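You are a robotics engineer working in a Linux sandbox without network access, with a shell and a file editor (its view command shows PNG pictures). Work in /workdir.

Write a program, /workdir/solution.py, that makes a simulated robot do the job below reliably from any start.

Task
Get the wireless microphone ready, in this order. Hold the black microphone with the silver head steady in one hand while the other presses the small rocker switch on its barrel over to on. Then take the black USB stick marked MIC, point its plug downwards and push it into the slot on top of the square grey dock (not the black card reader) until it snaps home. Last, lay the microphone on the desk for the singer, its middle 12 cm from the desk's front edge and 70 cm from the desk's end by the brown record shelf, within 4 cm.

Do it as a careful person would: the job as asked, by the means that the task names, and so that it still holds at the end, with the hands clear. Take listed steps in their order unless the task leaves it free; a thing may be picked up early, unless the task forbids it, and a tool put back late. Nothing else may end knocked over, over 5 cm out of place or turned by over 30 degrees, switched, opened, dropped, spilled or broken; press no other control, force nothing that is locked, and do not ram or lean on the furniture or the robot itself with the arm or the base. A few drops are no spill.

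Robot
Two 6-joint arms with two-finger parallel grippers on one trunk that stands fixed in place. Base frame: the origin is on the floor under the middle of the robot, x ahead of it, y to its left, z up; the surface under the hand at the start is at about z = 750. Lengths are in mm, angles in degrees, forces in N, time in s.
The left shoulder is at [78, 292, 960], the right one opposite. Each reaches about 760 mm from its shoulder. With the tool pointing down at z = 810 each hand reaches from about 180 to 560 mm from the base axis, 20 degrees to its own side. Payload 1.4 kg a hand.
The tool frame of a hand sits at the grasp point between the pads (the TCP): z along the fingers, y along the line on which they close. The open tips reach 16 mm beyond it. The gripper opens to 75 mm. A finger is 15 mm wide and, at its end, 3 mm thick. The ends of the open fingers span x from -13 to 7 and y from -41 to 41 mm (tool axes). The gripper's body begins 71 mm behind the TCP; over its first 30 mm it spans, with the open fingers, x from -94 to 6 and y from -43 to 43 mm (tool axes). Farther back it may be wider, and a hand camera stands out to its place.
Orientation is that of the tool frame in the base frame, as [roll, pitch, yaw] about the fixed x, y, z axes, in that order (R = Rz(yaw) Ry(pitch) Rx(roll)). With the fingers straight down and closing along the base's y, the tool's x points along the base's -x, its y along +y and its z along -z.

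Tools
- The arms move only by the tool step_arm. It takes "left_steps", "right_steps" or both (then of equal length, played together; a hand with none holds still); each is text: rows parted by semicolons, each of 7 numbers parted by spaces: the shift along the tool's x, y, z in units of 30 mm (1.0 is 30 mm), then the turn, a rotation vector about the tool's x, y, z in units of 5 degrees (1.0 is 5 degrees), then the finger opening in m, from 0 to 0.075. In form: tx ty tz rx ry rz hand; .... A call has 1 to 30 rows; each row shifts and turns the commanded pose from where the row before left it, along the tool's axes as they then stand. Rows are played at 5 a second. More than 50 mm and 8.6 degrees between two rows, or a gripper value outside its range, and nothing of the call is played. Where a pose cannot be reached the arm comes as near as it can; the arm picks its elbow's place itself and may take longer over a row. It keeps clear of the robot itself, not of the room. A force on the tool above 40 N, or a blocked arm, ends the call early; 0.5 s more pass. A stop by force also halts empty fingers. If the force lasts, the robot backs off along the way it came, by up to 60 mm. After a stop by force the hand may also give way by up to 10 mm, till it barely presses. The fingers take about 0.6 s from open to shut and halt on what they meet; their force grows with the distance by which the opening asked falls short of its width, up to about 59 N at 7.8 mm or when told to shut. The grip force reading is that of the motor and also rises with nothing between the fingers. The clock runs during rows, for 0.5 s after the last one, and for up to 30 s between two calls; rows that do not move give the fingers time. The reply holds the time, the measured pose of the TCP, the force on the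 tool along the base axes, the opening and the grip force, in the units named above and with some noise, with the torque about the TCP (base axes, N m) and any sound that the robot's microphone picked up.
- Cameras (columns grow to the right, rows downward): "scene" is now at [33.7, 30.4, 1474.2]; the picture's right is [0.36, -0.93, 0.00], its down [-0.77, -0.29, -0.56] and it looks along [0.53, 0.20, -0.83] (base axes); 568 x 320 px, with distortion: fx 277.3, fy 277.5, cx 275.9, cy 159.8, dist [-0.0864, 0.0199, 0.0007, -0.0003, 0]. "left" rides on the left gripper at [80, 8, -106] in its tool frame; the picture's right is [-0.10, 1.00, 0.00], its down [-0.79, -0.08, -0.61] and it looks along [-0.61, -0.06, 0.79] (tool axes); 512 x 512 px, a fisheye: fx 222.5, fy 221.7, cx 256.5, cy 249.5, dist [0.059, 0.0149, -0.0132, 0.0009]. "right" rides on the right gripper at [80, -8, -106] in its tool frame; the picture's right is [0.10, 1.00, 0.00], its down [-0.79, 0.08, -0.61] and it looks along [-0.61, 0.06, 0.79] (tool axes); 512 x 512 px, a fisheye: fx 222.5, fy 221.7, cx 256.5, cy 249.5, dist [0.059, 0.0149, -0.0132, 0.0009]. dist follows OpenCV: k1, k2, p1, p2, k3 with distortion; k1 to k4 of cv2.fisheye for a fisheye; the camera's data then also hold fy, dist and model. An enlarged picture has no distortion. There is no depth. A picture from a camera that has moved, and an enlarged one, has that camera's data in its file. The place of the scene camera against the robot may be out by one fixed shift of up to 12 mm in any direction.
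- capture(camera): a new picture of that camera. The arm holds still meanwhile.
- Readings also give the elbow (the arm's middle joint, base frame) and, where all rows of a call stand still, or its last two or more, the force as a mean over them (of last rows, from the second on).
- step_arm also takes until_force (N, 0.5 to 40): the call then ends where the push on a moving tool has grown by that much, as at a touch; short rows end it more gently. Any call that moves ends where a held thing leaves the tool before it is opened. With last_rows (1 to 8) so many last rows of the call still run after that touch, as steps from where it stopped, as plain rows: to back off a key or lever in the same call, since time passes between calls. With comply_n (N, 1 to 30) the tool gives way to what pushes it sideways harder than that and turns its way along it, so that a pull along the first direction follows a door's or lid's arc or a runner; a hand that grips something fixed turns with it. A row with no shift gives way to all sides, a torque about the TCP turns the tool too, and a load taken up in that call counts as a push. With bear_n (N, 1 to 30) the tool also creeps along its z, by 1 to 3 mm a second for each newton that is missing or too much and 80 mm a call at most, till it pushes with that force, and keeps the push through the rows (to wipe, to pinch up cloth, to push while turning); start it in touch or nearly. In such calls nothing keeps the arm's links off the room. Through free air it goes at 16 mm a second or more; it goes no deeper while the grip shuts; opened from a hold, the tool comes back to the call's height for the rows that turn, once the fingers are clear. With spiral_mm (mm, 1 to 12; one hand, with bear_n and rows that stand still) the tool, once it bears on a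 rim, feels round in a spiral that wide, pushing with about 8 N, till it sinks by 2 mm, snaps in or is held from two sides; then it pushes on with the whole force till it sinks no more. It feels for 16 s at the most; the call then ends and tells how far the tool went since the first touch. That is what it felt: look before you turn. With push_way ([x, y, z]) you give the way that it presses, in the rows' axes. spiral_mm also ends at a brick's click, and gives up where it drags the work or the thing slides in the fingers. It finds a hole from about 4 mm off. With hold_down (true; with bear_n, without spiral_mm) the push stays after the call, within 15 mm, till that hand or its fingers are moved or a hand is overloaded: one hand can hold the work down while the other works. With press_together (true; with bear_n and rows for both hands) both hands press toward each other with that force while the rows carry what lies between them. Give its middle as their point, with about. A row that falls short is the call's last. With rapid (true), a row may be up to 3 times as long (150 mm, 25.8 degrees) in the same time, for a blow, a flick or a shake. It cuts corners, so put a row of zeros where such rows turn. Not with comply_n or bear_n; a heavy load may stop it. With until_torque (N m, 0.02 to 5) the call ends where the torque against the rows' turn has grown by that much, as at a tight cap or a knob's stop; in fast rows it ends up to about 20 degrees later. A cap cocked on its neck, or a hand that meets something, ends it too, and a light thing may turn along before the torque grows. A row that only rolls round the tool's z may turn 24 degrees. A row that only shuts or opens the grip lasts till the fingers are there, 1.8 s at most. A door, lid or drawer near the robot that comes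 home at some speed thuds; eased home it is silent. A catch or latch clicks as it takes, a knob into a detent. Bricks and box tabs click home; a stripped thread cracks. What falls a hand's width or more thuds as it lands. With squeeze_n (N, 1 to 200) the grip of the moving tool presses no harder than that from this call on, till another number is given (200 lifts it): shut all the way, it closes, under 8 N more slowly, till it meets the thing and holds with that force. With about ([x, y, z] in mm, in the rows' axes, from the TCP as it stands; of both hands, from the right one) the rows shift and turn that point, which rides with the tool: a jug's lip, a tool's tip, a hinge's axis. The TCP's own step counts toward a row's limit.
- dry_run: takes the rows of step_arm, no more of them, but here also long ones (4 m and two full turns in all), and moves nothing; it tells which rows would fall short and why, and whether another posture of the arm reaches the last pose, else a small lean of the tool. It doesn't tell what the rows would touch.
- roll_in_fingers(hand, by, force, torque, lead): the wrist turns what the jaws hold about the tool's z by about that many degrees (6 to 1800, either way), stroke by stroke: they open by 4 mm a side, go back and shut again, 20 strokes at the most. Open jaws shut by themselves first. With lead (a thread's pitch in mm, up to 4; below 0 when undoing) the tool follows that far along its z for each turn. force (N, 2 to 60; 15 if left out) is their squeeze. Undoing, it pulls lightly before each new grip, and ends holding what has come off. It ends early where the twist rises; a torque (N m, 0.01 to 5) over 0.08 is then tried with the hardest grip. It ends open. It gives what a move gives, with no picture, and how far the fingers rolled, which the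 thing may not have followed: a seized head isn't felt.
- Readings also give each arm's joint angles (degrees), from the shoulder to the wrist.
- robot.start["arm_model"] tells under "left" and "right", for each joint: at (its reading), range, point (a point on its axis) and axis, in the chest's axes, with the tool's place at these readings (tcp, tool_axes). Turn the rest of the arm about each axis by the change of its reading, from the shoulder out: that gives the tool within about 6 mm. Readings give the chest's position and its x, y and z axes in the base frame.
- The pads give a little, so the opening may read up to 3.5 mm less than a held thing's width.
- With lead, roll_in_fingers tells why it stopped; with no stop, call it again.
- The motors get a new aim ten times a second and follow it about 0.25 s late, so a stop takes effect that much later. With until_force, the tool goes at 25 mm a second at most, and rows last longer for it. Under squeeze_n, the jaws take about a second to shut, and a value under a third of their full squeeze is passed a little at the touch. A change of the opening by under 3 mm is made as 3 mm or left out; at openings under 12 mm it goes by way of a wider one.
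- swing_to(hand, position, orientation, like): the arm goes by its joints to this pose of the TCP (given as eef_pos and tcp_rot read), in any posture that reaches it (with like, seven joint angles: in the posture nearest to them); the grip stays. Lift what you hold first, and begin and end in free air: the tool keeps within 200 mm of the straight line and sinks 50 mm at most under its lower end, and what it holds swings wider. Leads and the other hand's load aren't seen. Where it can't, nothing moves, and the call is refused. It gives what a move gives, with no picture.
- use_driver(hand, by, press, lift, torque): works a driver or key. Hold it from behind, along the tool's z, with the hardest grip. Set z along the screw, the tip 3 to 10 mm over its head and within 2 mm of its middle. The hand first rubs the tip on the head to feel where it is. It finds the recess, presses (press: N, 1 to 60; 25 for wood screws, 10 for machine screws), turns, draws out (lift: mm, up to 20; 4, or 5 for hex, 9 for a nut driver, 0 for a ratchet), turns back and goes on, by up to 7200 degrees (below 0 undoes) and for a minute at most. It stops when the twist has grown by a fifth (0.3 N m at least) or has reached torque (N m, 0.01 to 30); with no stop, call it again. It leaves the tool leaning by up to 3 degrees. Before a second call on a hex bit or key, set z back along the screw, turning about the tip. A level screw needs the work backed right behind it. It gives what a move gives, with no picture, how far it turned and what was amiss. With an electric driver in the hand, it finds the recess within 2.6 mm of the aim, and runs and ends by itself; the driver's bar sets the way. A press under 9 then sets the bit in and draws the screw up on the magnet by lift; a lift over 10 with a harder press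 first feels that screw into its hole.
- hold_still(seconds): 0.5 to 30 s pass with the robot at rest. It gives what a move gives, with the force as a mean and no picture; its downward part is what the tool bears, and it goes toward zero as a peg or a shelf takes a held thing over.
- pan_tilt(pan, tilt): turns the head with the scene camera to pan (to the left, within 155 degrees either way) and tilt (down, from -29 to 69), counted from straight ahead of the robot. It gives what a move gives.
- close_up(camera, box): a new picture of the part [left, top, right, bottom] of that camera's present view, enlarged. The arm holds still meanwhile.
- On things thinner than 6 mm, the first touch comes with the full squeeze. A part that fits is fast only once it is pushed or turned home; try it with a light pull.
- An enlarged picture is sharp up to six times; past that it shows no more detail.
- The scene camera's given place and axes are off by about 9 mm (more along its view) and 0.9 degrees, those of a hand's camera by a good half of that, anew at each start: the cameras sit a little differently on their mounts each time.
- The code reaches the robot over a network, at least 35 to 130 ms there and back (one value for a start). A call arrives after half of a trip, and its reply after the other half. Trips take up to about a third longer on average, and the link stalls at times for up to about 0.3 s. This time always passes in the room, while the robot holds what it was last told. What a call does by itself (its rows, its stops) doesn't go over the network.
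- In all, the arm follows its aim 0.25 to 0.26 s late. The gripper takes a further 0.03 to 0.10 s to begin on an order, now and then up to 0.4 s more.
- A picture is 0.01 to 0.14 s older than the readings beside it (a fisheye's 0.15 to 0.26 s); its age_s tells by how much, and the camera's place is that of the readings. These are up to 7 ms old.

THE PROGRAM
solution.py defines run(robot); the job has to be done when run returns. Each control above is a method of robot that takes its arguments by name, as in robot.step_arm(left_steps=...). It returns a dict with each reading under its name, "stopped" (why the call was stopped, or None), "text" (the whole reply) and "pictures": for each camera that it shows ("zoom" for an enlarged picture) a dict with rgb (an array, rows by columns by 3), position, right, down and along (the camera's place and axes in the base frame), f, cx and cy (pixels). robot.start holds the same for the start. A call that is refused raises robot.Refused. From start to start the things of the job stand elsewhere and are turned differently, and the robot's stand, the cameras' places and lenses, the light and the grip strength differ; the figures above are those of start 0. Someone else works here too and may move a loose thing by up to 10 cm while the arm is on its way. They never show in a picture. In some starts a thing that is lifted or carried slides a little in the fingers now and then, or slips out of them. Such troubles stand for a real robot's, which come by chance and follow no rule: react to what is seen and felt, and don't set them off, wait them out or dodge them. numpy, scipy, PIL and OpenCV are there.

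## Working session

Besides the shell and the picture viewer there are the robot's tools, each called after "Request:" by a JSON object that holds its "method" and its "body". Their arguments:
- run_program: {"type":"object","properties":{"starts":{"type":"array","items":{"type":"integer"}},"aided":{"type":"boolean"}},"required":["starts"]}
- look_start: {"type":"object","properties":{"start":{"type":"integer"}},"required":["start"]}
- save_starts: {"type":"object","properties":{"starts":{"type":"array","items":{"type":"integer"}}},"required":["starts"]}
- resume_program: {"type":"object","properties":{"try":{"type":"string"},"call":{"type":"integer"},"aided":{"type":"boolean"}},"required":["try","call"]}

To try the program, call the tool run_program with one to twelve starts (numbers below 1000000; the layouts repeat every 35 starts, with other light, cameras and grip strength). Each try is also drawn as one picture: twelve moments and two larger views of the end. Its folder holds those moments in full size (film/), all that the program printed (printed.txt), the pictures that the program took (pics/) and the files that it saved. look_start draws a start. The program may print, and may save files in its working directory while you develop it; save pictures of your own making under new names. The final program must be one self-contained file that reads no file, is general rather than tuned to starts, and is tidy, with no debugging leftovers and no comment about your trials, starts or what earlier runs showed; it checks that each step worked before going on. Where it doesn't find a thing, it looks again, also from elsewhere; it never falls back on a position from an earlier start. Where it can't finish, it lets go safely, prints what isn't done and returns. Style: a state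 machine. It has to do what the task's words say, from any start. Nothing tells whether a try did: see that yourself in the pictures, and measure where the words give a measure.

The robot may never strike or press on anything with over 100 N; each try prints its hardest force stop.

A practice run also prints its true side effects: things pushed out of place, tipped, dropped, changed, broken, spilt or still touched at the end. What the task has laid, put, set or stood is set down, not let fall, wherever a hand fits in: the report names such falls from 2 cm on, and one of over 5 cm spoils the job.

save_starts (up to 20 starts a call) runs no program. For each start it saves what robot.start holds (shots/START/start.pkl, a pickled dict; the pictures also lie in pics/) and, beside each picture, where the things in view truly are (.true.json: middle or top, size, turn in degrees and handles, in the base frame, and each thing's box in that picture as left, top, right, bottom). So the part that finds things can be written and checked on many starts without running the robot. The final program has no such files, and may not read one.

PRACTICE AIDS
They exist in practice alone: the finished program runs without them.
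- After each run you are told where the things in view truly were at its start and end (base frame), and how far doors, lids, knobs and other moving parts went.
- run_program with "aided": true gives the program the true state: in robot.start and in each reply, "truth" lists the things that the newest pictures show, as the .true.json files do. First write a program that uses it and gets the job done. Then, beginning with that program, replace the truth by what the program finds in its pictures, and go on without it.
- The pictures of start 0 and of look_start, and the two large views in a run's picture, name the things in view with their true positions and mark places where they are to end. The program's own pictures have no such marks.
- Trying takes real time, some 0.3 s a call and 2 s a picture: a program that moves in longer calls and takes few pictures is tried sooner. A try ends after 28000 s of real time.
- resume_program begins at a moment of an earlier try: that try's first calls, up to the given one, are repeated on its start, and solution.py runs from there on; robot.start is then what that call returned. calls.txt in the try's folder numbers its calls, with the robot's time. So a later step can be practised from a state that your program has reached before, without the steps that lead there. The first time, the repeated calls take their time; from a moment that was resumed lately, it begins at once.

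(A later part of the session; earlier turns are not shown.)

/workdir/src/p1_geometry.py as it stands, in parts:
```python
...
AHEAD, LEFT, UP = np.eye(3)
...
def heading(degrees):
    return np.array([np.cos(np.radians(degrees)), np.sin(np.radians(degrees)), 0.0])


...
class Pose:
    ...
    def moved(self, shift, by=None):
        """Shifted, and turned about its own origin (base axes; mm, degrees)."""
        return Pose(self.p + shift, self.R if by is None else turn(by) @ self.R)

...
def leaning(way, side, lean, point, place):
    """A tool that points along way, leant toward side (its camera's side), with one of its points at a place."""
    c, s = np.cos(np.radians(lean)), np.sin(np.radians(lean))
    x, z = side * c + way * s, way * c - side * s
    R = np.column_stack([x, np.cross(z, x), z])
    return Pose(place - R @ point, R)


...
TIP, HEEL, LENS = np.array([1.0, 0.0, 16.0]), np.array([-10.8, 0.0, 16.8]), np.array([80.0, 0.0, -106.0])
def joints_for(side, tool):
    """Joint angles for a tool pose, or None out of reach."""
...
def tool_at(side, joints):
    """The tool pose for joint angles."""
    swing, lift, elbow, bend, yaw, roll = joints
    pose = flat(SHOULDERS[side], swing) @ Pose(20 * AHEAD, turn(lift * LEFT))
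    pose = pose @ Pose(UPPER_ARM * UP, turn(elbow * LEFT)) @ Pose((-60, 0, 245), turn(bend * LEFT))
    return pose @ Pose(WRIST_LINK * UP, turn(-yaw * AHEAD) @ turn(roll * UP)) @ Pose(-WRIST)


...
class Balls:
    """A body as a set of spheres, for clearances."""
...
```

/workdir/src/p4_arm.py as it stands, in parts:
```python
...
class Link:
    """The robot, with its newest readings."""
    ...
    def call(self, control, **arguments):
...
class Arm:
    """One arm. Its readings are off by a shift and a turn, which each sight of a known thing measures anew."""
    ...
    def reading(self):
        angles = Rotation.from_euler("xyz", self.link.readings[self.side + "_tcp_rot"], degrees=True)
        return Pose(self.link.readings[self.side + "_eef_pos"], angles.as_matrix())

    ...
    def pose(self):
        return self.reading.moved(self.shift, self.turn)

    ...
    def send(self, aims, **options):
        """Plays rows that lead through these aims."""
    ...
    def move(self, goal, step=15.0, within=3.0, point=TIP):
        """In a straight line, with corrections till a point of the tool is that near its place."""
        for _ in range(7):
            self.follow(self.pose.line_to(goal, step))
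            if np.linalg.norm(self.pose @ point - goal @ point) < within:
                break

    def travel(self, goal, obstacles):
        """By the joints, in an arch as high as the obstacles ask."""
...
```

```bash
cd /workdir; cat src/p3_things.py
```

```text
# ---------------------------------------------------------------- the things

def lathe(*profile):
    """Points of a round body about the x axis, from (x, radius) pairs."""
    return np.array([(x, *r * heading(a)[:2]) for x, r in profile for a in range(0, 360, 10)])


def printed(corners, height, tone):
    return np.array([(x, y, height) for x, y in corners]), lambda points: UP, tone


def oblong(left, right, low, high):
    return [(left, low), (right, low), (right, high), (left, high)]


def arc(x, half_x, half_y, first, last):
    return [(x + half_x * heading(a)[0], half_y * heading(a)[1]) for a in np.linspace(first, last, 17)]


# The microphone: x runs to its head, z to its switch.
MIC = Shape([(lathe((-99, 14.0), (-98, 15.0), (3, 17.3)), 1), (lathe((2, 17.3), (44, 21.4)), 1),
             (lathe((44, 21.8), (49.5, 25.5), (78, 25.5), (97, 16.5), (99, 10)), 1)],
            [(lathe((44, 21.5)), lambda points: unit(points * [0, 1, 1]), 0)])
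MIC_BODY = Balls.along(((-84, 0, 0, 16), (40, 0, 0, 21), 10), ((62, 0, 0, 26), (74, 0, 0, 26), 2))
ROCKER = Shape([(rounded_box([-8.2, -4.5, 0.8], [8.2, 4.5, 5.2], 1.0), -1)],
               [printed(arc(-3.7, 1.5, 1.5, 0, 340), 5.2, -1), printed(oblong(2.2, 5.2, -0.25, 0.25), 5.2, -1)])
SWITCH_OFF, SWITCH_ON = (Pose((-22, 0, 15.8), turn(angle * LEFT)) for angle in (-10, 10))
PRESS_POINT = np.array([5.0, 0.0, 5.2])

# The stick: x runs to its plug, z out of its label.
LETTER_M = [(5.5, 4.6), (3.7, 4.6), (3.7, -3.1), (1.7, 4.6), (0.2, 4.6), (-1.9, -3.1), (-1.9, 4.6), (-3.6, 4.6),
            (-3.6, -4.6), (-0.9, -4.6), (0.9, 2.1), (2.8, -4.6), (5.5, -4.6)]
LETTER_C = arc(-13, -4.75, 4.85, 32, 328) + arc(-13, -2.6, 3.05, 328, 32)
STICK = Shape([(rounded_box([-27, -9.5, -4.5], [15, 9.5, 4.5], 1.5), 1), (rounded_box([14, -6, -2.25], [27, 6, 2.25]), 1)],
              [printed(letter, 4.6, -1) for letter in (LETTER_M, oblong(-7.25, -5.35, -4.6, 4.6), LETTER_C)])
STICK_BODY = Balls.along(((-20, 0, 0, 10), (20, 0, 0, 10), 5))

# The dock: its origin is the slot, y runs to its back, away from the words "label to back".
WORDS = [oblong(left, right, -23.1, -19.5) for left, right in ((-19.4, -5.3), (-2.7, 2.8), (5.3, 19.2))]
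DOCK = Shape([(rounded_box([-35, -35, -27.5], [35, 35, 0], 5.7), 1)],
             [printed(oblong(-6.4, 6.4, -2.6, 2.6), 0, 1)] + [printed(word, 0, -1) for word in WORDS])
DOCK_BODY = Balls.along(*[((-23, y, -13, 14), (23, y, -13, 14), 4) for y in (-23, -8, 8, 23)])


def mic_lying(place, yaw, roll=0.0):
    return flat((place[0], place[1], DESK + 21.5), yaw) @ Pose(R=turn(-4 * LEFT) @ turn(roll * AHEAD))


def stick_lying(place, yaw, roll=0):
    return flat((place[0], place[1], DESK + (9.5 if roll % 180 else 4.5)), yaw) @ Pose(R=turn(roll * AHEAD))


def roll_of(pose):
    return np.degrees(np.arctan2(pose.R[2, 1], pose.R[2, 2]))


def patch(view, pose, left, right, low, high, height):
    """The colours on an oblong of a thing."""
    x, y = np.meshgrid(np.linspace(left, right, 24), np.linspace(low, high, 8))
    points = np.stack([x, y, np.full_like(x, height)], axis=-1)
    return view.sample(view.rgb, view.project(pose @ points)).reshape(-1, 3).astype(float)


def find_switch(view, mic, rolls, covers=()):
    """The microphone's pose rolled to where its switch is seen, the switch's pose, and how well that fits."""
    guesses = [mic @ Pose(R=turn(roll * AHEAD)) @ SWITCH_OFF for roll in rolls]
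    guesses = [guess for guess in guesses if guess.R[:, 2] @ unit(view.eye - guess.p) > -0.1] or guesses
    fits = [refine(view, ROCKER, start, start, (2, 1, 1, 4, 12, 2), covers) for start in search(view, ROCKER, guesses, 4, grain=0.4)]
    switch, score = max(fits, key=lambda fit: fit[1])
    _, y, z = mic.inv() @ switch.p
    return mic @ Pose(R=turn(np.degrees(np.arctan2(-y, z)) * AHEAD)), switch, score


def find_mic(view, place):
    """Only a black barrel with a lighter head counts."""
    guesses = [mic_lying(view.at_height(place, DESK + 21.5), yaw) for yaw in range(0, 360, 8)]
    mic, score = recognise(view, MIC, guesses, (20, 20, 20, 0.1, 1.5, 4), 70)
    mic = Pose(view.at_height(mic.p, DESK + 21.5), mic.R)
    barrel, head = (np.percentile(patch(view, mic, *span, -8, 8, 0), share) for span, share in (((-90, 30), 80), ((58, 88), 50)))
    if barrel > min(0.8 * head, 0.45 * np.percentile(view.grey, 70)):
        return mic, 0.0
    return find_switch(view, mic, range(-180, 180, 8))[0], score


def find_stick(view, place):
    """Only a black stick counts, and only one with the right label unless that faces away."""
    best, score = None, 0.0
    for roll in (0, 180, 90, -90):
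        guesses = [stick_lying(place, yaw, roll) for yaw in range(0, 360, 10)]
        stick, fit = recognise(view, STICK, guesses, (20, 20, 15, 1, 1, 5), 18) if abs(roll) != 90 else \
            recognise(view, STICK, guesses, (20, 15, 20, 1, 5, 1), 18)
        top = patch(view, flat(stick.p, bearing(stick.R[:, 0])), -24, 12, -3, 3, guesses[0].p[2] - DESK).max(axis=1)
        lettered = np.ptp(np.percentile(top, [15, 85])) > 0.2 * np.median(view.grey)
        if np.percentile(top, 15) < 0.42 * np.median(view.grey) and lettered == (roll == 0) and fit > score:
            best, score = stick_lying(view.at_height(stick.p, guesses[0].p[2]), bearing(stick.R[:, 0]), roll), fit
        if score > 0.75:
            break
    return best, score


def find_dock(view, place):
    """Only a box with words beside its slot counts, and not a black one."""
    guesses = [flat(view.at_height(place, DESK + 18) + 11 * UP, yaw) for yaw in range(0, 360, 10)]
    dock, score = recognise(view, DOCK, guesses, (20, 20, 15, 8, 8, 5), 35)
    turned = [dock @ flat((0, 0, 0), yaw) for yaw in (0, 90, 180, 270)]
    dock = max(turned, key=lambda pose: np.ptp(np.percentile(patch(view, pose, -18, 18, -24, -19, 0).sum(axis=1), [20, 90])))
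    dock, score = locate(view, DOCK, dock, (20, 20, 15, 8, 8, 5), 4)
    black = np.median(patch(view, dock, -20, 20, 6, 26, 0)) < 0.25 * np.percentile(view.grey, 70)
    height = DESK + 27.5 * dock.R[2, 2] + 33 * np.abs(dock.R[2, :2]).sum()
    return Pose(view.at_height(dock.p, height), dock.R), 0.0 if black else score


# ---------------------------------------------------------------- the desk, from the head's camera

def disc(mm, cell):
    return cv2.getStructuringElement(cv2.MORPH_ELLIPSE, (int(mm / cell) | 1,) * 2)


class Desk:
    """The desk's top as seen from above: its corner by the shelf, and what is dark on it."""

    CELL = 3.0

    def __init__(self, view):
        x, y = np.meshgrid(np.arange(100, 1300, self.CELL), np.arange(-700, 800, self.CELL), indexing="ij")
        self.grid = np.stack([x, y, np.full_like(x, DESK)], axis=-1)
        uv = view.project(self.grid)
        shown = view.shows(uv)
        self.corner = self.find_corner(np.log(view.sample(view.grey, uv) + 25), shown)
        light = view.sample(view.rgb, uv).max(axis=2).astype(np.float32)
        bare = cv2.blur(cv2.morphologyEx(light, cv2.MORPH_CLOSE, np.ones((41, 41))), (9, 9))
        self.on_top = shown & (self.margin(self.grid) > 4)
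        self.darkness = np.clip(1 - light / np.maximum(bare, 1), 0, 1) * self.on_top
        self.black = (light < 0.33 * np.percentile(light[self.on_top], 70)) & self.on_top

    def find_corner(self, level, shown):
        """The corner's frame: x runs along the front edge away from the shelf's end, y into the desk."""
        slope = np.stack(np.gradient(cv2.GaussianBlur(level, (0, 0), 1.2)), axis=-1)
        strong = shown & (np.hypot(slope[..., 0], slope[..., 1]) > 0.02)
        places, slope = self.grid[strong][:, :2], slope[strong]

        def brightest_step(angles, chosen):
            lines = []
            for angle in angles:
                normal = heading(angle)[:2]
                rise = slope[chosen] @ normal
                rise = np.clip(rise, 0, 0.2) * (rise > 0.95 * np.hypot(*slope[chosen].T))
                votes = np.convolve(np.bincount((places[chosen] @ normal + 2000).astype(int), rise, 4000), np.hanning(11), "same")
                lines.append((votes.max(), angle, votes.argmax() - 1999.5))
            return max(lines)[1:]

        inward, front = brightest_step(np.arange(-80, 10, 0.5), np.hypot(*places.T) < 1000)
        depth = places @ heading(inward)[:2] - front
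        along, end = brightest_step(np.arange(-3, 3.1, 0.5) + inward - 90, (depth > 10) & (depth < 350))
        corner = np.linalg.solve([heading(inward)[:2], heading(along)[:2]], [front, end])
        return flat((*corner, DESK), inward - 90)

    def margin(self, points):
        """How far points lie inside the front edge and the end."""
        return (self.corner.inv() @ points)[..., :2].min(axis=-1)

    def spots(self, length, width, count, grey=False):
        """The places within reach that look most like a black or grey oblong of that size."""
        near = np.s_[:250, 60:410]
        grid, likeness = self.grid[near], self.darkness[near]
        if grey:
            likeness = np.exp(-((likeness - 0.6) / 0.13) ** 2)
        u, v = np.mgrid[-36:37, -36:37] * self.CELL
        merit = np.zeros_like(likeness)
        for c, s, _ in map(heading, range(0, 180, 12)):
            beyond = np.maximum(np.abs(u * c + v * s) - length / 2, np.abs(v * c - u * s) - width / 2)
            body, ring = beyond < 0, (beyond > 4) & (beyond < 16)
            merit = np.maximum(merit, cv2.filter2D(likeness, -1, np.float32(body / body.sum() - 0.7 * ring / ring.sum())))
        merit *= self.on_top[near]
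        for _ in range(count):
            place = grid.reshape(-1, 3)[merit.argmax()]
            yield place
            merit[np.linalg.norm(grid - place, axis=-1) < length * 0.6] = 0

    def clutter(self, known):
        """Black things other than the known ones, as balls; wide ones count as taller."""
        found = Balls(np.zeros((0, 3)), np.zeros(0))
        for width, radius, stride in ((24, 13, 4), (130, 38, 10)):
            core = cv2.erode(cv2.morphologyEx(self.black.astype(np.uint8), cv2.MORPH_OPEN, disc(width, self.CELL)),
                             disc(1.5 * radius, self.CELL))
            centres = self.grid[::stride, ::stride][core[::stride, ::stride] > 0] + radius * UP
            centres = centres[(cdist(centres, known.centres) - known.radii).min(axis=1) > 16]
            found += Balls(centres, np.full(len(centres), radius))
        return found
```

```bash
cd /workdir; cat src/p4_arm.py src/p5_plans.py; cat dev/build.sh dev/debug.py dev/lib.py dev/sheet.py
```

```text
# ---------------------------------------------------------------- moving and looking

class Setback(Exception):
    """A step did not work out."""


class Thing:
    """Something of the job, with the pose that it is believed to have."""

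    def __init__(self, name, shape, body, pose):
        self.name, self.shape, self.body, self.pose = name, shape, body, pose

    def balls(self):
        return self.body.at(self.pose)


class Link:
    """The robot, with its newest readings."""

    def __init__(self, robot):
        self.robot, self.readings = robot, robot.start

    def call(self, control, **arguments):
        try:
            reply = getattr(self.robot, control)(**arguments)
        except self.robot.Refused as refusal:
            raise Setback(f"{control} was refused: {refusal}") from refusal
        if "left_eef_pos" in reply:
            self.readings = reply
        return reply

    def enlarge(self, camera, whole, points, margin):
        """An enlarged picture of points, with a margin (mm); whole is that camera's full view."""
        uv = whole.project((points[:, None] + margin * np.vstack([np.eye(3), -np.eye(3)])).reshape(-1, 3))
        size = np.array(whole.grey.shape[::-1])
        half = np.clip(np.ptp(uv, axis=0) / 2, size / 12, size / 3)
        middle = np.clip((uv.min(axis=0) + uv.max(axis=0)) / 2, half, size - half)
        box = [int(edge) for edge in (*(middle - half), *(middle + half))]
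        return self.call("close_up", camera=camera, box=box)["pictures"]["zoom"]


def finger_outlines(opening, whole=False):
    corners = np.array([(1, 7.2, -9), (1, 2.7, 16), (1, 0, 16), (-10.8, 0, 16.8), (-40.4, 0, -22)])
    if whole:
        corners = np.vstack([corners, [(6, 0, -70), (6, 30, -65), (-80, 0, -70), (-80, 30, -65)]])
    return [(corners + [0, opening / 2, 0]) * [1, sign, 1] for sign in (-1, 1)]


class Arm:
    """One arm. Its readings are off by a shift and a turn, which each sight of a known thing measures anew."""

    def __init__(self, link, side):
        self.link, self.side = link, side
        self.view = View(link.readings["pictures"][side], self.reading.inv())
        self.shift, self.turn = np.zeros(3), np.zeros(3)
        self.lens_shift = None
        self.aim, self.asked_opening = self.reading, 75.0
        self.trail = np.array([-FRICTION, 0 * FRICTION, FRICTION])
        self.load = (TIP, np.zeros(3))
        self.thing = self.hold = None

    @property
    def reading(self):
        angles = Rotation.from_euler("xyz", self.link.readings[self.side + "_tcp_rot"], degrees=True)
        return Pose(self.link.readings[self.side + "_eef_pos"], angles.as_matrix())

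    @property
    def pose(self):
        return self.reading.moved(self.shift, self.turn)

    @property
    def opening(self):
        return self.link.readings[self.side + "_opening"]

    def as_read(self, pose):
        return pose.moved(-self.shift, -self.turn)

    def balls(self):
        return hand_body(self.opening).at(self.pose)

    def take(self, thing):
        self.thing, self.hold = thing, self.pose.inv() @ thing.pose

    def send(self, aims, **options):
        """Plays rows that lead through these aims."""
        rows = []
        for goal in aims:
            for aim in self.aim.line_to(goal, 48, 8.3):
                shift, by = self.aim.way_to(aim)
                numbers = (*(shift @ self.aim.R / 30), *(by @ self.aim.R / 5), self.asked_opening / 1000)
                rows.append(" ".join(f"{number:.5f}" for number in numbers))
                self.aim = aim
        for first in range(0, len(rows), 30):
            reply = self.link.call("step_arm", **{self.side + "_steps": ";".join(rows[first:first + 30])}, **options)
            if self.thing:
                self.thing.pose = self.pose @ self.hold
            if reply["stopped"] or "as far as the arm can" in reply["text"]:
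                self.aim = self.reading
                raise Setback(f"the {self.side} arm fell short: {reply['stopped'] or 'out of reach'}")

    def follow(self, poses, force=None, learn=True):
        """Goes through the poses, one a row. Each joint's aim leads by its friction and by its share of the load,
        whose force changes evenly to the one given."""
        point, before = self.load
        self.load = point, before if force is None else force
        forces = np.linspace(before, self.load[1], len(poses) + 1)[1:]
        aims, last, way = [], joints_for(self.side, self.reading), np.zeros(6, int)
        for pose, force in zip(poses, forces):
            joints = joints_for(self.side, self.as_read(pose))
            if joints is None or last is None:
                raise Setback(f"the {self.side} arm cannot reach that far")
            moving = np.abs(joints - last) > 0.03
            way, last = np.where(moving, np.sign(joints - last), way).astype(int), np.where(moving, joints, last)
            aim = joints + self.trail[way + 1, range(6)] + yield_for(self.side, joints, point, force)
            aims.append(tool_at(self.side, np.clip(aim, JOINT_LOW - 8 * np.eye(6)[2], JOINT_HIGH)))
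        self.send(aims + aims[-1:] * 2)
        reached = joints_for(self.side, self.reading)
        if learn and reached is not None:
            self.trail[way + 1, range(6)] += np.clip(last - reached, -FRICTION, FRICTION)
            self.trail = np.clip(self.trail, -3.5 * FRICTION, 3.5 * FRICTION)
            self.trail[1] = (self.trail[0] + self.trail[2]) / 2

    def move(self, goal, step=15.0, within=3.0, point=TIP):
        """In a straight line, with corrections till a point of the tool is that near its place."""
        for _ in range(7):
            self.follow(self.pose.line_to(goal, step))
            if np.linalg.norm(self.pose @ point - goal @ point) < within:
                break

    def travel(self, goal, obstacles):
        """By the joints, in an arch as high as the obstacles ask."""
        first, last = (joints_for(self.side, pose) for pose in (self.reading, self.as_read(goal)))
        if first is None or last is None:
            return self.move(goal)
        body = hand_body(self.opening) + Balls(TIP[None], np.array([8.0]))
        if self.thing:
            body += self.thing.body.at(self.hold)

        def room(pose):
            return min(body.at(pose).gap(obstacles), body.at(pose).height())

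        routes, wanted = [], min(40, room(self.pose) - 3, room(goal) - 3)
        for arch in (0, 3, 6, 10, 15, 22):
            shares = np.linspace(0, 1, 4 + int(np.abs(last - first).max() / 4))[1:]
            route = [tool_at(self.side, first + (last - first) * s - np.eye(6)[1] * arch * min(1, 4 * s, 4 - 4 * s))
                     .moved(self.shift, self.turn) for s in shares]
            routes.append((min(map(room, route)), -arch, route))
            if routes[-1][0] >= wanted:
                break
        stops = [self.pose] + max(routes)[2]
        self.follow([pose for a, b in zip(stops, stops[1:]) for pose in a.line_to(b, 40, 7)], learn=False)
        if self.pose.gap_to(goal)[0] > 6:
            self.move(goal)

    def fingers(self, opening, **options):
        self.asked_opening = opening
        self.send([self.aim] * 5, **options)

    def look(self, points, margin):
        """An enlarged picture of the points, from the hand as it is believed to stand."""
        picture = self.link.enlarge(self.side, self.view, self.pose.inv() @ points, margin)
        return View(picture, self.pose @ Pose(np.zeros(3) if self.lens_shift is None else self.lens_shift) @ self.reading.inv())

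    def covers(self):
        """What the fingers and the thing in them hide."""
        held = [self.thing.pose @ points for points, _ in self.thing.shape.solids] if self.thing else []
        return [self.pose @ points for points in finger_outlines(self.opening, whole=True)] + held

    def gauge_camera(self):
        """Finds where the camera sits against the open fingers, which must have the bright desk behind them."""
        outlines = finger_outlines(self.opening)
        view = self.look(self.pose @ np.vstack([points[:4] for points in outlines]), 14)
        seen, score = locate(view, Shape([(points, 1) for points in outlines]), self.pose, (4, 4, 4, 0.4, 0.4, 0.4), 12, tries=12)
        if score > 0.45:
            self.lens_shift = (0 if self.lens_shift is None else self.lens_shift) + TIP - self.pose.inv() @ (seen @ TIP)

    def adopt(self, seen, believed):
        """Puts the difference between a thing as seen and as believed down to the arm's readings."""
        self.shift, self.turn = self.reading.way_to(believed @ seen.inv() @ self.pose)
        if self.thing:
            self.thing.pose = self.pose @ self.hold

    def sight(self, thing, doubt, hidden=()):
        """Takes the arm's bearings from a thing that is within doubt (mm) of where it is believed to be."""
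        self.link.call("hold_still", seconds=0.5)
        view = self.look(thing.balls().centres, thing.body.radii.max() + doubt)
        angle = 1 + doubt / 9
        spread = (*[doubt / 3] * 3, 0.1 if thing.shape is MIC else angle, angle, angle)
        seen, score = locate(view, thing.shape, thing.pose, spread, doubt, self.covers() + list(hidden))
        if score < 0.3:
            raise Setback(f"the {self.side} hand does not see the {thing.name} where it was")
        self.adopt(seen, thing.pose)


# ---------------------------------------------------------------- choosing poses

PARKED = {side: leaning(-UP, -AHEAD, 0, np.zeros(3), np.array(place))
          for side, place in (("left", (250, 470, 1030)), ("right", (230, -500, 1030)))}


def optimise(merit, low, high, draws=250):
    """The values between low and high with the best merit, by random draws that close in; and that merit."""
    dice = np.random.default_rng(0)
    low, high = np.array(low, float), np.array(high, float)
    best, top = None, -np.inf
    for width, count in ((None, draws), (0.25, 80), (0.1, 80), (0.04, 60)):
        for _ in range(count):
            values = np.clip(dice.normal(best, width * (high - low)), low, high) if width else dice.uniform(low, high)
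            value = merit(*values)
            if value > top:
                best, top = values, value
    return best, top


def mic_grip(mic, along, lean, roll=0.0):
    """A tool pose across the barrel, leant toward the tail, with the tips below the axis."""
    level = mic @ Pose(R=turn((roll - roll_of(mic)) * AHEAD))
    return level @ leaning(-UP, -AHEAD, lean, TIP, np.array([along, 0, -10]))


def plan_press(mic, hold, desk, obstacles):
    """Where the left hand offers the microphone, and the right hand's pose on the end of its switch."""
    left, right = hand_body(32).at(hold.inv()), hand_body(0)

    def poses(x, y, yaw, roll, side, lean):
        offered = mic.moved((x, y, 14), yaw * UP) @ Pose(R=turn((roll - roll_of(mic)) * AHEAD))
        return offered, leaning(-UP, heading(side), lean, TIP, offered @ SWITCH_OFF @ PRESS_POINT)

    def merit(x, y, yaw, roll, side, lean):
        offered, tool = poses(x, y, yaw, roll, side, lean)
        reach = min(slack("left", offered @ hold.inv()), slack("right", tool, tool.moved(60 * UP)))
        if reach < 0:
            return reach - 100
        body = MIC_BODY.at(offered)
        way = body + MIC_BODY.at(mic.line_to(offered, np.hypot(x, y) / 1.9 + 1, 90)[0])
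        room = min(reach, left.at(offered).gap(right.at(tool)) / 2, right.at(tool).gap(body + obstacles), left.at(offered).height(),
                   way.gap(obstacles) + 15 - min(5, MIC_BODY.at(mic).gap(obstacles)), desk.margin(body.centres).min())
        return min(room, 15) - np.hypot(x, y) / 40 - abs(yaw) / 20 - abs(roll) / 10 - abs(lean - 35) / 6

    values, top = optimise(merit, (-150, -150, -35, -25, -180, 15), (80, 80, 35, 25, -60, 52))
    return (*poses(*values), top, values)
#!/bin/bash
# build.sh [experiment.py] -> solution.py with debug hooks;  build.sh final -> tidy program
cd /workdir
if [ "$1" = final ]; then cat src/p*.py > solution.py; else cat src/p*.py ${1:+dev/$1} dev/debug.py > solution.py; fi
python3 -m py_compile solution.py


# ================================================================ debug hooks (dev only)
import pickle, time
np.set_printoptions(precision=1, suppress=True, linewidth=200)
FITS, SHEET = [], []
def _name(shape): return {id(MIC):'mic',id(STICK):'stick',id(DOCK):'dock',id(ROCKER):'rocker'}.get(id(shape),'other')
def _pic(v): return dict(rgb=v.rgb,position=v.eye,right=v.axes[0],down=v.axes[1],along=v.axes[2],f=v.focal[0],cx=v.centre[0],cy=v.centre[1])
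def note(view,shape,pose,score,guess=None,covers=(),spread=None,radius=None):
    im=(255*(view.rgb[:,:,::-1]/255.)**0.7).astype(np.uint8)
    for u in view.project(pose@shape.edges(view,pose,4.0,covers)[0]):
        if view.shows(u): im[int(round(u[1])),int(round(u[0]))]=(0,0,255)
    cv2.putText(im,f'{len(FITS)} {_name(shape)} {score:.2f} t{LINK[0].readings["t"]:.0f}',(4,20),0,0.7,(255,255,0),2)
    cv2.imwrite(f'fit{len(FITS):02d}.png',im)
    g=guess or pose
    FITS.append(dict(name=_name(shape),pic=_pic(view),pose=(pose.p,pose.R),guess=(g.p,g.R),covers=list(covers),spread=spread,radius=radius,score=score,t=LINK[0].readings['t'],readings={k:v for k,v in LINK[0].readings.items() if k not in('pictures','truth','arm_model')}))
    if guess is not None: LOG.write(f'   fit {len(FITS)-1} {_name(shape)} {score:.2f} {guess.way_to(pose)[0]} {guess.way_to(pose)[1]}\n')
LOG=open('log.txt','w',buffering=1); LINK=[None]
_locate,_find_switch=locate,find_switch
def locate(view,shape,guess,spread,radius,covers=(),tries=50):
    pose,score=_locate(view,shape,guess,spread,radius,covers,tries)
    if view.rgb.shape[0]==512: note(view,shape,pose,score,guess,covers,spread,radius)
    return pose,score
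def find_switch(view,mic,rolls,covers=()):
    r=_find_switch(view,mic,rolls,covers); note(view,ROCKER,r[1],r[2],mic@SWITCH_OFF,covers); return r
_call=Link.call
def _logged(self,control,**a):
    LINK[0]=self; r=_call(self,control,**a)
    if 'left_eef_pos' in r and control!='hold_still':
        std=('eef_pos','tcp_rot','ft_force','moment','_opening','finger_force','joint angles','elbow','chest','head pan','joints allow','mean force')
        extra=[l for l in r['text'].split('\n') if not any(k in l[:30] for k in std) and not l.startswith('t:')]
        h='left' if 'left_steps' in a else 'right'; o={k:v for k,v in a.items() if 'steps' not in k}
        LOG.write(f"{r['t']:.1f} {h[0]} n{a.get(h+'_steps','').count(';')+1} {o or ''} {r[h+'_eef_pos']} {r[h+'_tcp_rot']} F{r[h+'_ft_force']} o{r[h+'_opening']}/{r[h+'_finger_force']} {extra or ''}\n")
    return r
Link.call=_logged
_run=run
def run(robot):
    try: _run(robot)
    finally: pickle.dump(FITS,open('fits.pkl','wb'))
import glob,sys
for _f in sorted(glob.glob('/workdir/src/p*.py')): exec(compile(open(_f).read(),_f,'exec'))
np.set_printoptions(precision=1,suppress=True,linewidth=200)
import sys,glob,cv2,numpy as np
from dbg import tile
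run=glob.glob(f'/workdir/runs/{sys.argv[1]}*')[0]; cols=int(sys.argv[2]); sc=float(sys.argv[3])
fs=[f'{run}/fit{int(k):02d}.png' for k in sys.argv[4:]] or sorted(glob.glob(run+'/fit*.png'))
cv2.imwrite('/workdir/dev/v.png',tile([cv2.resize(cv2.imread(f),None,fx=sc,fy=sc,interpolation=cv2.INTER_AREA) for f in fs],cols))
```

```bash
cd /workdir; cat dev/e5.py dev/e6.py; cat runs/014_start3/printed.txt | head -60; cat runs/014_start3/log.txt | head -70; cat dev/dbg.py dev/common.py
```

```text
def run(robot):
    link=Link(robot); L,R=Arm(link,'left'),Arm(link,'right'); none=Balls(np.zeros((0,3)),np.zeros(0))
    for a in (R,L):
        if a.pose.p[2]<950: a.move(a.pose.moved((-40,0,70)))
        a.travel(PARKED[a.side],none)
    link.call('pan_tilt',pan=3,tilt=54); link.call('hold_still',seconds=0.6)
    whole=View(link.call('capture',camera='scene')['pictures']['scene']); desk=Desk(whole)
    def find(f,spots,margin):
        for p in spots:
            pose,sc=f(View(link.enlarge('scene',whole,p[None],margin)),p); print(f.__name__,p,sc)
            if sc>0.45: return pose
    mic=Thing('mic',MIC,MIC_BODY,find(find_mic,desk.spots(180,34,3),100))
    dock=Thing('dock',DOCK,DOCK_BODY,find(find_dock,desk.spots(66,66,4,True),70))
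    obstacles=desk.clutter(mic.balls())+dock.balls()
    grip=mic_grip(mic.pose,-62,35); L.asked_opening=56
    L.travel(grip.moved(75*UP),obstacles+mic.balls()); link.call('hold_still',seconds=0.5); L.gauge_camera(); print('lens',L.lens_shift)
    L.sight(mic,35); print('err',L.shift,L.turn)
    L.move(grip.moved(35*UP)); L.sight(mic,8); print('err',L.shift,L.turn)
    L.move(grip,step=12,within=2); L.fingers(0); L.take(mic); home=mic.pose
    offered,tool,top,v=plan_press(mic.pose,L.hold,desk,obstacles); print(top,v)
    L.move(L.pose.moved(14*UP),step=7); L.move(offered@L.hold.inv(),step=12)
    link.call('hold_still',seconds=0.5)
    vw=L.look(mic.balls().centres,30); seen,sc=locate(vw,MIC,mic.pose,(3,3,3,.1,4,2),8,L.covers()[:2])
    vw=View(link.enlarge('scene',whole,mic.balls().centres,40)); note(vw,MIC,mic.pose,0)
    R.asked_opening=40; R.travel(tool.moved(60*UP),obstacles+mic.balls()+L.balls()); link.call('hold_still',seconds=0.5); R.gauge_camera(); print('lens',R.lens_shift)
    R.fingers(0,squeeze_n=15); R.sight(mic,35,L.covers()[:2]); print('err',R.shift,R.turn)
    def switch():
        link.call('hold_still',seconds=0.5); vw=R.look((mic.pose@SWITCH_OFF).p[None],25)
        m,sw,sc=find_switch(vw,mic.pose,range(-30,31,6),R.covers()); return m,sw
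    m,sw=switch()
    for h in (25,10):
        R.move(Pose(tool.p+sw@PRESS_POINT-tool@TIP+h*UP,tool.R),within=2); m,sw=switch(); print('tip',sw.inv()@(R.pose@TIP))
    p0=Pose(tool.p+sw@PRESS_POINT-tool@TIP,tool.R); R.move(p0.moved(4*UP),within=1.5)
    for k in range(9):
        r=R.play([R.pose.moved(-2*m.R[:,2])]*2); t=[t['now'] for t in link.call('capture',camera='right').get('truth',[]) if t['name']=='microphone switch']
        print(k,sw.inv()@(R.pose@TIP),r['right_ft_force'],L.reading.p,r['left_ft_force'],t)
        if t and t[0]>8: break
    R.move(p0.moved(25*UP)); switch(); R.move(tool.moved(60*UP)); switch(); R.sight(mic,8,L.covers()[:2])
    R.travel(PARKED['right'],obstacles+L.balls())
    L.move((home@L.hold.inv()).moved(14*UP),step=12); L.move(home@L.hold.inv(),step=6); L.thing=None; L.fingers(56); L.move(L.pose.moved(75*UP)); L.sight(mic,15)
    vw=L.look((mic.pose@SWITCH_OFF).p[None],25); find_switch(vw,mic.pose,range(-30,31,6))
    L.travel(PARKED['left'],obstacles); link.call('hold_still',seconds=0.5); find(find_mic,[mic.pose.p],100)

def run(robot):
    link=Link(robot); L,R=Arm(link,'left'),Arm(link,'right'); f=open('resp.txt','w'); rng=np.random.default_rng(1); none=Balls(np.zeros((0,3)),np.zeros(0))
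    R.move(R.pose.moved((-20,0,60)),within=10)
    for P in (leaning(-UP,heading(-160),40,TIP,np.array([600,-80,880.])),leaning(-UP,heading(-200),30,TIP,np.array([520,-150,860.]))):
        R.travel(P,none); f.write(f'travel {P.way_to(R.pose)[0]}\n')
        for size in (20,20,20,5,5,5,1.5,1.5,1.5,1.5):
            goal=P.moved(unit(rng.normal(size=3))*size); es=[]
            for k in range(7):
                R.follow(R.pose.line_to(goal,8)); e=R.pose@TIP-goal@TIP; es.append(np.round(np.linalg.norm(e),1).item())
                if es[-1]<0.45: break
            f.write(f'{size} {es} {np.round(R.trail[0],2).tolist()} {np.round(R.trail[2],2).tolist()}\n')
    D=leaning(-UP,heading(-150),35,TIP,np.array([480,-130,750.])); R.fingers(0,squeeze_n=15); R.travel(D.moved(50*UP),none); R.move(D.moved(8*UP),within=1)
    R.follow(R.pose.line_to(D.moved(-3*UP),2),learn=False); C=R.pose
    for F in (3,6,12,20,28,12,0):
        R.follow([C]*5,-F*UP,learn=False); r=link.call('hold_still',seconds=0.6); f.write(f'push {F} {R.pose@TIP} {C.way_to(R.pose)[1]} {r["right_mean force"]} aim {C.way_to(R.aim)}\n')
    R.move(D.moved(60*UP)); f.close()
Traceback (most recent call last):
  File "solution.py", line 850, in run
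    try: _run(robot)
         ~~~~^^^^^^^
  File "solution.py", line 811, in run
    R.follow([C]*5,-F*UP,learn=False); r=link.call('hold_still',seconds=0.6); f.write(f'push {F} {R.pose@TIP} {C.way_to(R.pose)[1]} {r["right_mean force"]} aim {C.way_to(R.aim)}\n')
    ~~~~~~~~^^^^^^^^^^^^^^^^^^^^^^^^^
  File "solution.py", line 670, in follow
    self.send(aims + aims[-1:] * 2)
    ~~~~~~~~~^^^^^^^^^^^^^^^^^^^^^^
  File "solution.py", line 653, in send
    raise Setback(f"the {self.side} arm fell short: {reply['stopped'] or 'out of reach'}")
<run_path>.Setback: the right arm fell short: stopped in row 7 (right hand): the arm was blocked (hand on something outside); the commanded pose is now the measured one
2.1 r n7  [280.0, -62.2, 1088.8] [170.5, 10.8, 179.4] F[-1.7, -2.7, -2.6] o75.0/0.0 
4.2 r n7  [276.3, -64.6, 1090.8] [170.3, 11.3, 179.0] F[2.7, 1.8, 3.0] o75.0/0.1 
6.0 r n6  [278.2, -64.0, 1092.8] [169.9, 11.4, 179.1] F[0.5, 0.4, 0.5] o75.0/0.1 
8.0 r n7  [278.3, -63.0, 1090.8] [170.1, 11.3, 179.2] F[1.5, 2.1, 2.8] o75.0/0.2 
10.1 r n7  [278.7, -63.0, 1093.0] [169.9, 11.5, 179.2] F[1.0, 1.5, 0.9] o75.0/0.1 
12.1 r n7  [278.5, -63.0, 1092.2] [170.1, 11.4, 179.1] F[1.4, 0.3, 0.9] o75.0/0.1 
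14.2 r n7  [278.3, -63.0, 1090.9] [170.2, 11.1, 179.1] F[0.9, 0.8, 2.2] o75.0/0.2 
18.8 r n20  [592.8, -82.1, 896.7] [179.9, 40.6, -160.4] F[1.1, 0.6, 0.8] o75.0/0.0 
20.4 r n5  [592.8, -68.3, 897.9] [-179.9, 39.1, -159.8] F[-6.2, -3.7, -0.7] o75.0/0.1 
21.6 r n3  [600.2, -65.6, 896.7] [179.8, 40.0, -160.3] F[-7.4, -3.4, 0.0] o75.0/0.0 
22.9 r n3  [596.0, -67.0, 894.9] [-179.9, 38.8, -160.1] F[2.3, 1.1, -0.8] o75.0/0.0 
24.1 r n3  [597.7, -66.8, 894.4] [-179.9, 39.6, -159.8] F[4.1, 1.8, -0.3] o75.0/0.1 
25.3 r n3  [596.1, -68.0, 896.9] [-179.7, 39.1, -160.1] F[0.2, 0.5, -1.4] o75.0/0.0 
26.5 r n3  [597.9, -66.6, 899.8] [179.8, 39.8, -160.1] F[3.7, 2.1, -0.4] o75.0/0.0 
27.7 r n3  [597.7, -65.8, 900.0] [180.0, 39.7, -160.0] F[-1.6, -0.2, -0.4] o75.0/0.1 
29.4 r n5  [575.9, -72.1, 899.1] [180.0, 40.2, -159.8] F[5.3, 2.2, 0.4] o75.0/0.1 
30.6 r n3  [573.1, -72.9, 895.9] [179.9, 39.4, -160.1] F[-0.4, -0.1, 1.2] o75.0/0.0 
31.9 r n3  [574.9, -72.6, 898.4] [179.9, 39.9, -160.0] F[1.4, 0.5, -1.8] o75.0/0.0 
33.1 r n3  [576.2, -72.0, 898.3] [179.9, 40.2, -160.1] F[-1.3, -0.9, 0.3] o75.0/0.1 
34.3 r n3  [575.8, -72.3, 898.8] [179.9, 40.1, -160.1] F[3.9, 2.1, -0.3] o75.0/0.1 
35.5 r n3  [574.7, -72.3, 898.1] [-179.9, 39.9, -160.0] F[3.1, 1.4, 0.2] o75.0/0.0 
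36.7 r n3  [576.0, -73.0, 899.2] [-180.0, 40.0, -160.1] F[-2.8, -1.5, -2.3] o75.0/0.1 
38.0 r n3  [578.5, -70.6, 901.2] [-179.9, 40.0, -160.0] F[-5.0, -3.2, -0.8] o75.0/0.1 
39.2 r n3  [578.9, -70.4, 900.8] [-179.9, 40.0, -160.0] F[-5.8, -2.2, -1.1] o75.0/0.1 
40.4 r n3  [578.2, -70.8, 901.2] [-179.9, 39.7, -160.0] F[-3.3, -2.3, -1.7] o75.0/0.0 
41.6 r n3  [579.7, -69.6, 903.4] [180.0, 40.3, -160.0] F[2.2, 0.4, -0.9] o75.0/0.0 
42.8 r n3  [578.7, -69.3, 900.0] [-179.8, 40.3, -159.9] F[2.1, 0.2, 1.0] o75.0/0.1 
44.0 r n3  [578.8, -69.6, 899.9] [-179.8, 40.3, -159.9] F[-3.0, -1.0, -0.2] o75.0/0.0 
45.2 r n3  [579.4, -69.9, 900.2] [180.0, 39.9, -160.0] F[-4.3, -3.4, -0.2] o75.0/0.0 
46.9 r n5  [592.6, -82.5, 897.5] [179.9, 40.0, -160.2] F[-2.2, -0.9, -0.3] o75.0/0.1 
48.1 r n3  [593.0, -82.9, 897.2] [179.9, 39.9, -160.2] F[-5.8, -0.9, -0.4] o75.0/0.1 
49.3 r n3  [593.9, -82.1, 898.0] [-179.8, 40.3, -159.7] F[-0.6, -0.3, -0.9] o75.0/0.0 
50.5 r n3  [593.8, -82.2, 898.0] [179.8, 40.1, -159.9] F[-1.0, 0.1, -0.1] o75.0/0.1 
51.8 r n3  [593.9, -81.7, 899.0] [-179.9, 40.2, -160.0] F[2.5, 0.5, -0.4] o75.0/0.1 
53.0 r n3  [594.9, -82.8, 898.9] [-179.9, 40.3, -160.0] F[2.1, 0.0, 1.2] o75.0/0.0 
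54.2 r n3  [594.2, -82.3, 898.8] [-179.8, 40.3, -159.7] F[3.1, 1.5, 0.6] o75.0/0.0 
55.6 r n4  [584.4, -84.6, 885.8] [-179.8, 39.1, -159.7] F[4.8, 2.7, -1.0] o75.0/0.0 
56.9 r n3  [587.0, -84.6, 890.4] [180.0, 40.0, -160.1] F[2.4, -0.2, -1.5] o75.0/0.1 
58.1 r n3  [586.8, -83.8, 889.5] [180.0, 40.0, -159.8] F[-0.3, 0.8, 2.4] o75.0/0.1 
59.3 r n3  [587.0, -83.9, 890.5] [180.0, 40.0, -159.8] F[-0.7, -0.4, -2.1] o75.0/0.0 
60.8 r n4  [595.3, -82.4, 889.3] [-179.9, 39.9, -160.0] F[-3.8, -1.4, -0.8] o75.0/0.1 
62.0 r n3  [593.7, -83.6, 888.6] [-179.9, 39.4, -159.9] F[-2.1, 0.7, -2.1] o75.0/0.1 
63.2 r n3  [596.7, -82.3, 891.8] [179.8, 40.3, -160.1] F[3.9, 2.2, 0.4] o75.0/0.0 
64.5 r n3  [594.7, -82.9, 890.5] [-179.9, 40.2, -159.8] F[6.3, 3.7, 0.5] o75.0/0.1 
65.7 r n3  [593.9, -84.0, 889.8] [179.9, 39.7, -160.2] F[-5.3, -1.3, -0.1] o75.0/0.1 
66.9 r n3  [596.3, -82.0, 891.5] [179.9, 40.2, -160.1] F[-4.9, -2.1, -1.0] o75.0/0.0 
68.2 r n3  [596.7, -83.0, 892.4] [-180.0, 40.3, -160.1] F[0.4, 0.9, -1.0] o75.0/0.0 
69.4 r n3  [590.8, -83.9, 893.0] [179.8, 39.9, -160.3] F[6.1, 2.8, -0.2] o75.0/0.1 
70.6 r n3  [590.1, -83.2, 892.8] [-180.0, 40.3, -160.0] F[6.3, 1.8, 0.1] o75.0/0.0 
71.8 r n3  [589.2, -85.2, 891.3] [179.9, 39.9, -160.2] F[-0.9, -0.9, 0.5] o75.0/0.0 
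73.0 r n3  [590.7, -83.5, 893.9] [-179.8, 40.1, -159.6] F[-5.3, -2.3, -0.4] o75.0/0.1 
74.2 r n3  [590.9, -83.9, 894.2] [-179.9, 40.2, -159.7] F[3.4, 2.1, -0.4] o75.0/0.1 
75.5 r n3  [590.5, -83.9, 893.8] [-179.7, 40.2, -159.9] F[6.0, 2.4, 0.4] o75.0/0.1 
76.7 r n3  [587.2, -85.1, 888.4] [-179.9, 39.3, -160.0] F[3.1, 1.3, 0.4] o75.0/0.0 
78.1 r n3  [592.3, -82.2, 895.7] [-179.9, 40.2, -160.0] F[-4.3, -3.1, -0.2] o75.0/0.1 
79.3 r n3  [592.3, -81.8, 896.6] [179.9, 40.3, -160.1] F[3.2, 1.3, -0.6] o75.0/0.2 
80.5 r n3  [589.9, -81.9, 890.5] [-180.0, 39.9, -160.0] F[2.7, 0.5, 0.8] o75.0/0.0 
81.8 r n3  [590.1, -82.5, 892.0] [180.0, 40.0, -160.0] F[3.1, 0.7, -0.7] o75.0/0.0 
83.0 r n3  [589.2, -82.5, 892.1] [180.0, 39.7, -160.0] F[-2.4, -0.7, -0.9] o75.0/0.1 
84.2 r n3  [592.2, -81.2, 897.7] [-180.0, 40.2, -160.0] F[-2.1, -1.5, 0.3] o75.0/0.0 
85.4 r n3  [590.8, -81.8, 894.5] [-180.0, 40.0, -160.0] F[5.6, 1.5, 0.4] o75.0/0.1 
86.6 r n3  [588.7, -84.0, 891.3] [-179.9, 39.6, -160.1] F[4.9, 2.3, -0.5] o75.0/0.1 
87.8 r n3  [590.3, -84.1, 893.4] [-179.9, 40.2, -159.9] F[6.0, 2.8, 0.0] o75.0/0.1 
89.0 r n3  [588.3, -84.1, 890.9] [-179.9, 39.6, -159.9] F[-2.3, -0.6, -0.1] o75.0/0.2 
90.2 r n3  [590.1, -83.7, 894.1] [179.9, 40.0, -160.0] F[-0.2, -0.1, -1.9] o75.0/0.1 
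91.5 r n3  [590.8, -83.6, 894.4] [179.9, 40.2, -160.0] F[4.1, 1.3, -0.5] o75.0/0.1 
92.7 r n3  [590.9, -83.5, 893.5] [179.9, 40.3, -160.0] F[5.2, 2.6, 0.5] o75.0/0.0 
93.9 r n3  [587.2, -85.1, 889.3] [-179.9, 39.4, -160.0] F[1.9, 1.2, -0.3] o75.0/0.2 
95.1 r n3  [588.4, -83.4, 891.8] [179.9, 39.7, -160.0] F[-5.1, -1.5, -0.8] o75.0/0.0 
96.4 r n3  [590.9, -81.8, 894.0] [179.9, 40.2, -159.9] F[-3.4, -0.8, -0.3] o75.0/0.1 
import json, glob, pickle, cv2, numpy as np
def pic(path):
    d=json.load(open(path[:-4]+'.json')); d['rgb']=cv2.imread(path)[:,:,::-1].copy(); return d
def draw(view,shape,pose,covers=(),sc=1,im=None,col=(0,0,255),gamma=0.7):
    if im is None:
        im=(255*(view.rgb[:,:,::-1]/255.)**gamma).astype(np.uint8); im=cv2.resize(im,None,fx=sc,fy=sc,interpolation=cv2.INTER_CUBIC)
    X=shape.edges(view,pose,4.0,covers)[0]
    for u in view.project(pose@X): 
        u=(u+0.5)*sc-0.5; im[int(np.clip(round(u[1]),0,im.shape[0]-1)),int(np.clip(round(u[0]),0,im.shape[1]-1))]=col
    return im
def ortho(view,pose,x0,x1,y0,y1,z,res):
    xs=np.arange(x0,x1,res); ys=np.arange(y1,y0,-res); Xg,Yg=np.meshgrid(xs,ys)
    return view.sample(view.rgb,view.project(pose@np.stack([Xg,Yg,Xg*0+z],-1)))
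def tile(ims,cols):
    H=max(i.shape[0] for i in ims); W=max(i.shape[1] for i in ims)
    ims=[cv2.copyMakeBorder(i,0,H-i.shape[0],0,W-i.shape[1],0) for i in ims]
    while len(ims)%cols: ims.append(ims[0]*0)
    return np.vstack([np.hstack(ims[i:i+cols]) for i in range(0,len(ims),cols)])
import pickle, json, numpy as np, cv2
def load(s):
    return pickle.load(open(f'/workdir/shots/{s}/start.pkl','rb'))
def truth(s):
    T={}
    for c in ('scene','left','right'):
        for t in json.load(open(f'/workdir/shots/{s}/pics/000_{c}.true.json'))['things']:
            T.setdefault(t['name'],t)
    return T
```

View /workdir/start0/pics/000_scene.png

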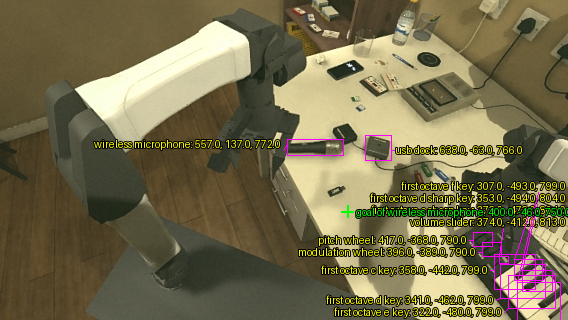

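```bash
cd /workdir; cat > dev/e7.py <<'E'

def run(robot):
    link=Link(robot); R=Arm(link,'right'); none=Balls(np.zeros((0,3)),np.zeros(0)); out=[]
    R.move(R.pose.moved((-20,0,60)),within=10)
    P=leaning(-UP,heading(-160),35,TIP,np.array([590,-80,900.])); R.travel(P,none)
    q0=joints_for('right',P); R.send([P]*3)
    def rec(tag,q):
        r=link.readings; out.append((tag,r['t'],q.copy(),joints_for('right',R.reading),r['right_joint angles'],r['right_elbow'],R.reading.p,r['right_ft_force']))
    for j in range(6):
        for d in np.r_[np.arange(0,2,0.25),np.arange(2,-2,-0.25),np.arange(-2,2.1,0.25)]:
            q=q0+d*np.eye(6)[j]; R.send([tool_at('right',q)]*2); rec(j,q)
        for s in (1,3,10): link.call('hold_still',seconds=s); rec(j,q)
        R.send([P]*3)
    pickle.dump(out,open('id.pkl','wb'))
E
dev/build.sh e7.py
```

```text
(no output)
```

Request:
{"method": "run_program", "body": {"starts": [0], "aided": true}}

```text
start 0: the program ran to its end; ended at 346 s after 273 calls; force stops 0; side effects: none; picture: runs/015_start0/film.png
truly, at the start (base frame, mm): wireless microphone middle [557.0, 137.0, 772.0], turned -135.0 degrees; microphone switch middle [552.0, 159.0, 787.0], turned to -10.0 degrees (shut -10.0, open 10.0); usb dock middle [638.0, -63.0, 766.0], turned 92.0 degrees; desk front top [173.0, -315.0, 750.0], turned -135.0 degrees; pitch wheel middle [417.0, -368.0, 790.0], turned to -0.0 degrees (shut -40.0, open 40.0); modulation wheel middle [396.0, -389.0, 790.0], turned to -0.0 degrees (shut 0.0, open 80.0); volume slider middle [374.0, -412.0, 813.0], slid to 22.0 (shut 0.0, open 44.0); octave down button middle [461.0, -409.0, 807.0], slid to -0.0 (shut 0.0, open 2.0); octave up button middle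 [440.0, -431.0, 807.0], slid to -0.0 (shut 0.0, open 2.0); first octave c key middle [358.0, -442.0, 799.0], turned to -0.0 degrees (shut 0.0, open 3.0); midi keyboard power switch middle [418.0, -454.0, 808.0], turned to 10.0 degrees (shut -10.0, open 10.0); first octave d key middle [341.0, -462.0, 799.0], turned to -0.0 degrees (shut 0.0, open 3.0); first octave c sharp key middle [373.0, -473.0, 804.0], turned to -0.0 degrees (shut 0.0, open 3.0); first octave e key middle [322.0, -480.0, 799.0], turned to -0.0 degrees (shut 0.0, open 3.0); first octave d sharp key middle [353.0, -494.0, 804.0], turned to -0.0 degrees (shut 0.0, open 3.0); first octave f key middle [307.0, -493.0, 799.0], turned to -0.0 degrees (shut 0.0, open 3.0)
truly, at the end (base frame, mm): wireless microphone middle [557.0, 137.0, 772.0], turned -135.0 degrees; microphone switch middle [552.0, 159.0, 787.0], turned to -10.0 degrees (shut -10.0, open 10.0); usb dock middle [638.0, -63.0, 766.0], turned 92.0 degrees; desk front top [173.0, -315.0, 750.0], turned -135.0 degrees; reader cord middle [622.0, -37.0, 755.0]; usb stick middle [580.0, -204.0, 754.0], turned -65.0 degrees; card reader middle [658.0, 50.0, 763.0], turned -136.0 degrees; usb stick middle [620.0, -224.0, 754.0], turned -57.0 degrees; microphone receiver middle [445.0, 21.0, 754.0], turned -135.0 degrees; usb stick middle [617.0, -270.0, 754.0], turned -35.0 degrees; usb stick middle [597.0, -316.0, 754.0], turned -73.0 degrees; memory card middle [811.0, 25.0, 751.0], turned -125.0 degrees; tape eject key middle [854.0, -212.0, 792.0], slid to -0.0 (shut 0.0, open 2.0); tape stop key middle [874.0, -192.0, 792.0], slid to -0.0 (shut 0.0, open 2.0); memory card middle [852.0, 51.0, 751.0], turned -150.0 degrees; tape forward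 key middle [894.0, -173.0, 792.0], slid to -0.0 (shut 0.0, open 2.0)
truly, parts that move: microphone switch turns from -10 (shut) to 10 (open) degrees: -10 at the start, -10 to -10 on the way, -10 at the end; pitch wheel turns from -40 (shut) to 40 (open) degrees: -0 at the start, -0 to -0 on the way, -0 at the end; modulation wheel turns from 0 (shut) to 80 (open) degrees: -0 at the start, -0 to -0 on the way, -0 at the end; volume slider slides from 0 (shut) to 44 (open) mm: 22 at the start, 22 to 22 on the way, 22 at the end; octave down button slides from 0 (shut) to 2 (open) mm: -0 at the start, -0 to -0 on the way, -0 at the end; octave up button slides from 0 (shut) to 2 (open) mm: -0 at the start, -0 to -0 on the way, -0 at the end; first octave c key turns from 0 (shut) to 3 (open) degrees: -0 at the start, -0 to -0 on the way, -0 at the end; midi keyboard power switch turns from -10 (shut) to 10 (open) degrees: 10 at the start, 10 to 10 on the way, 10 at the end
```

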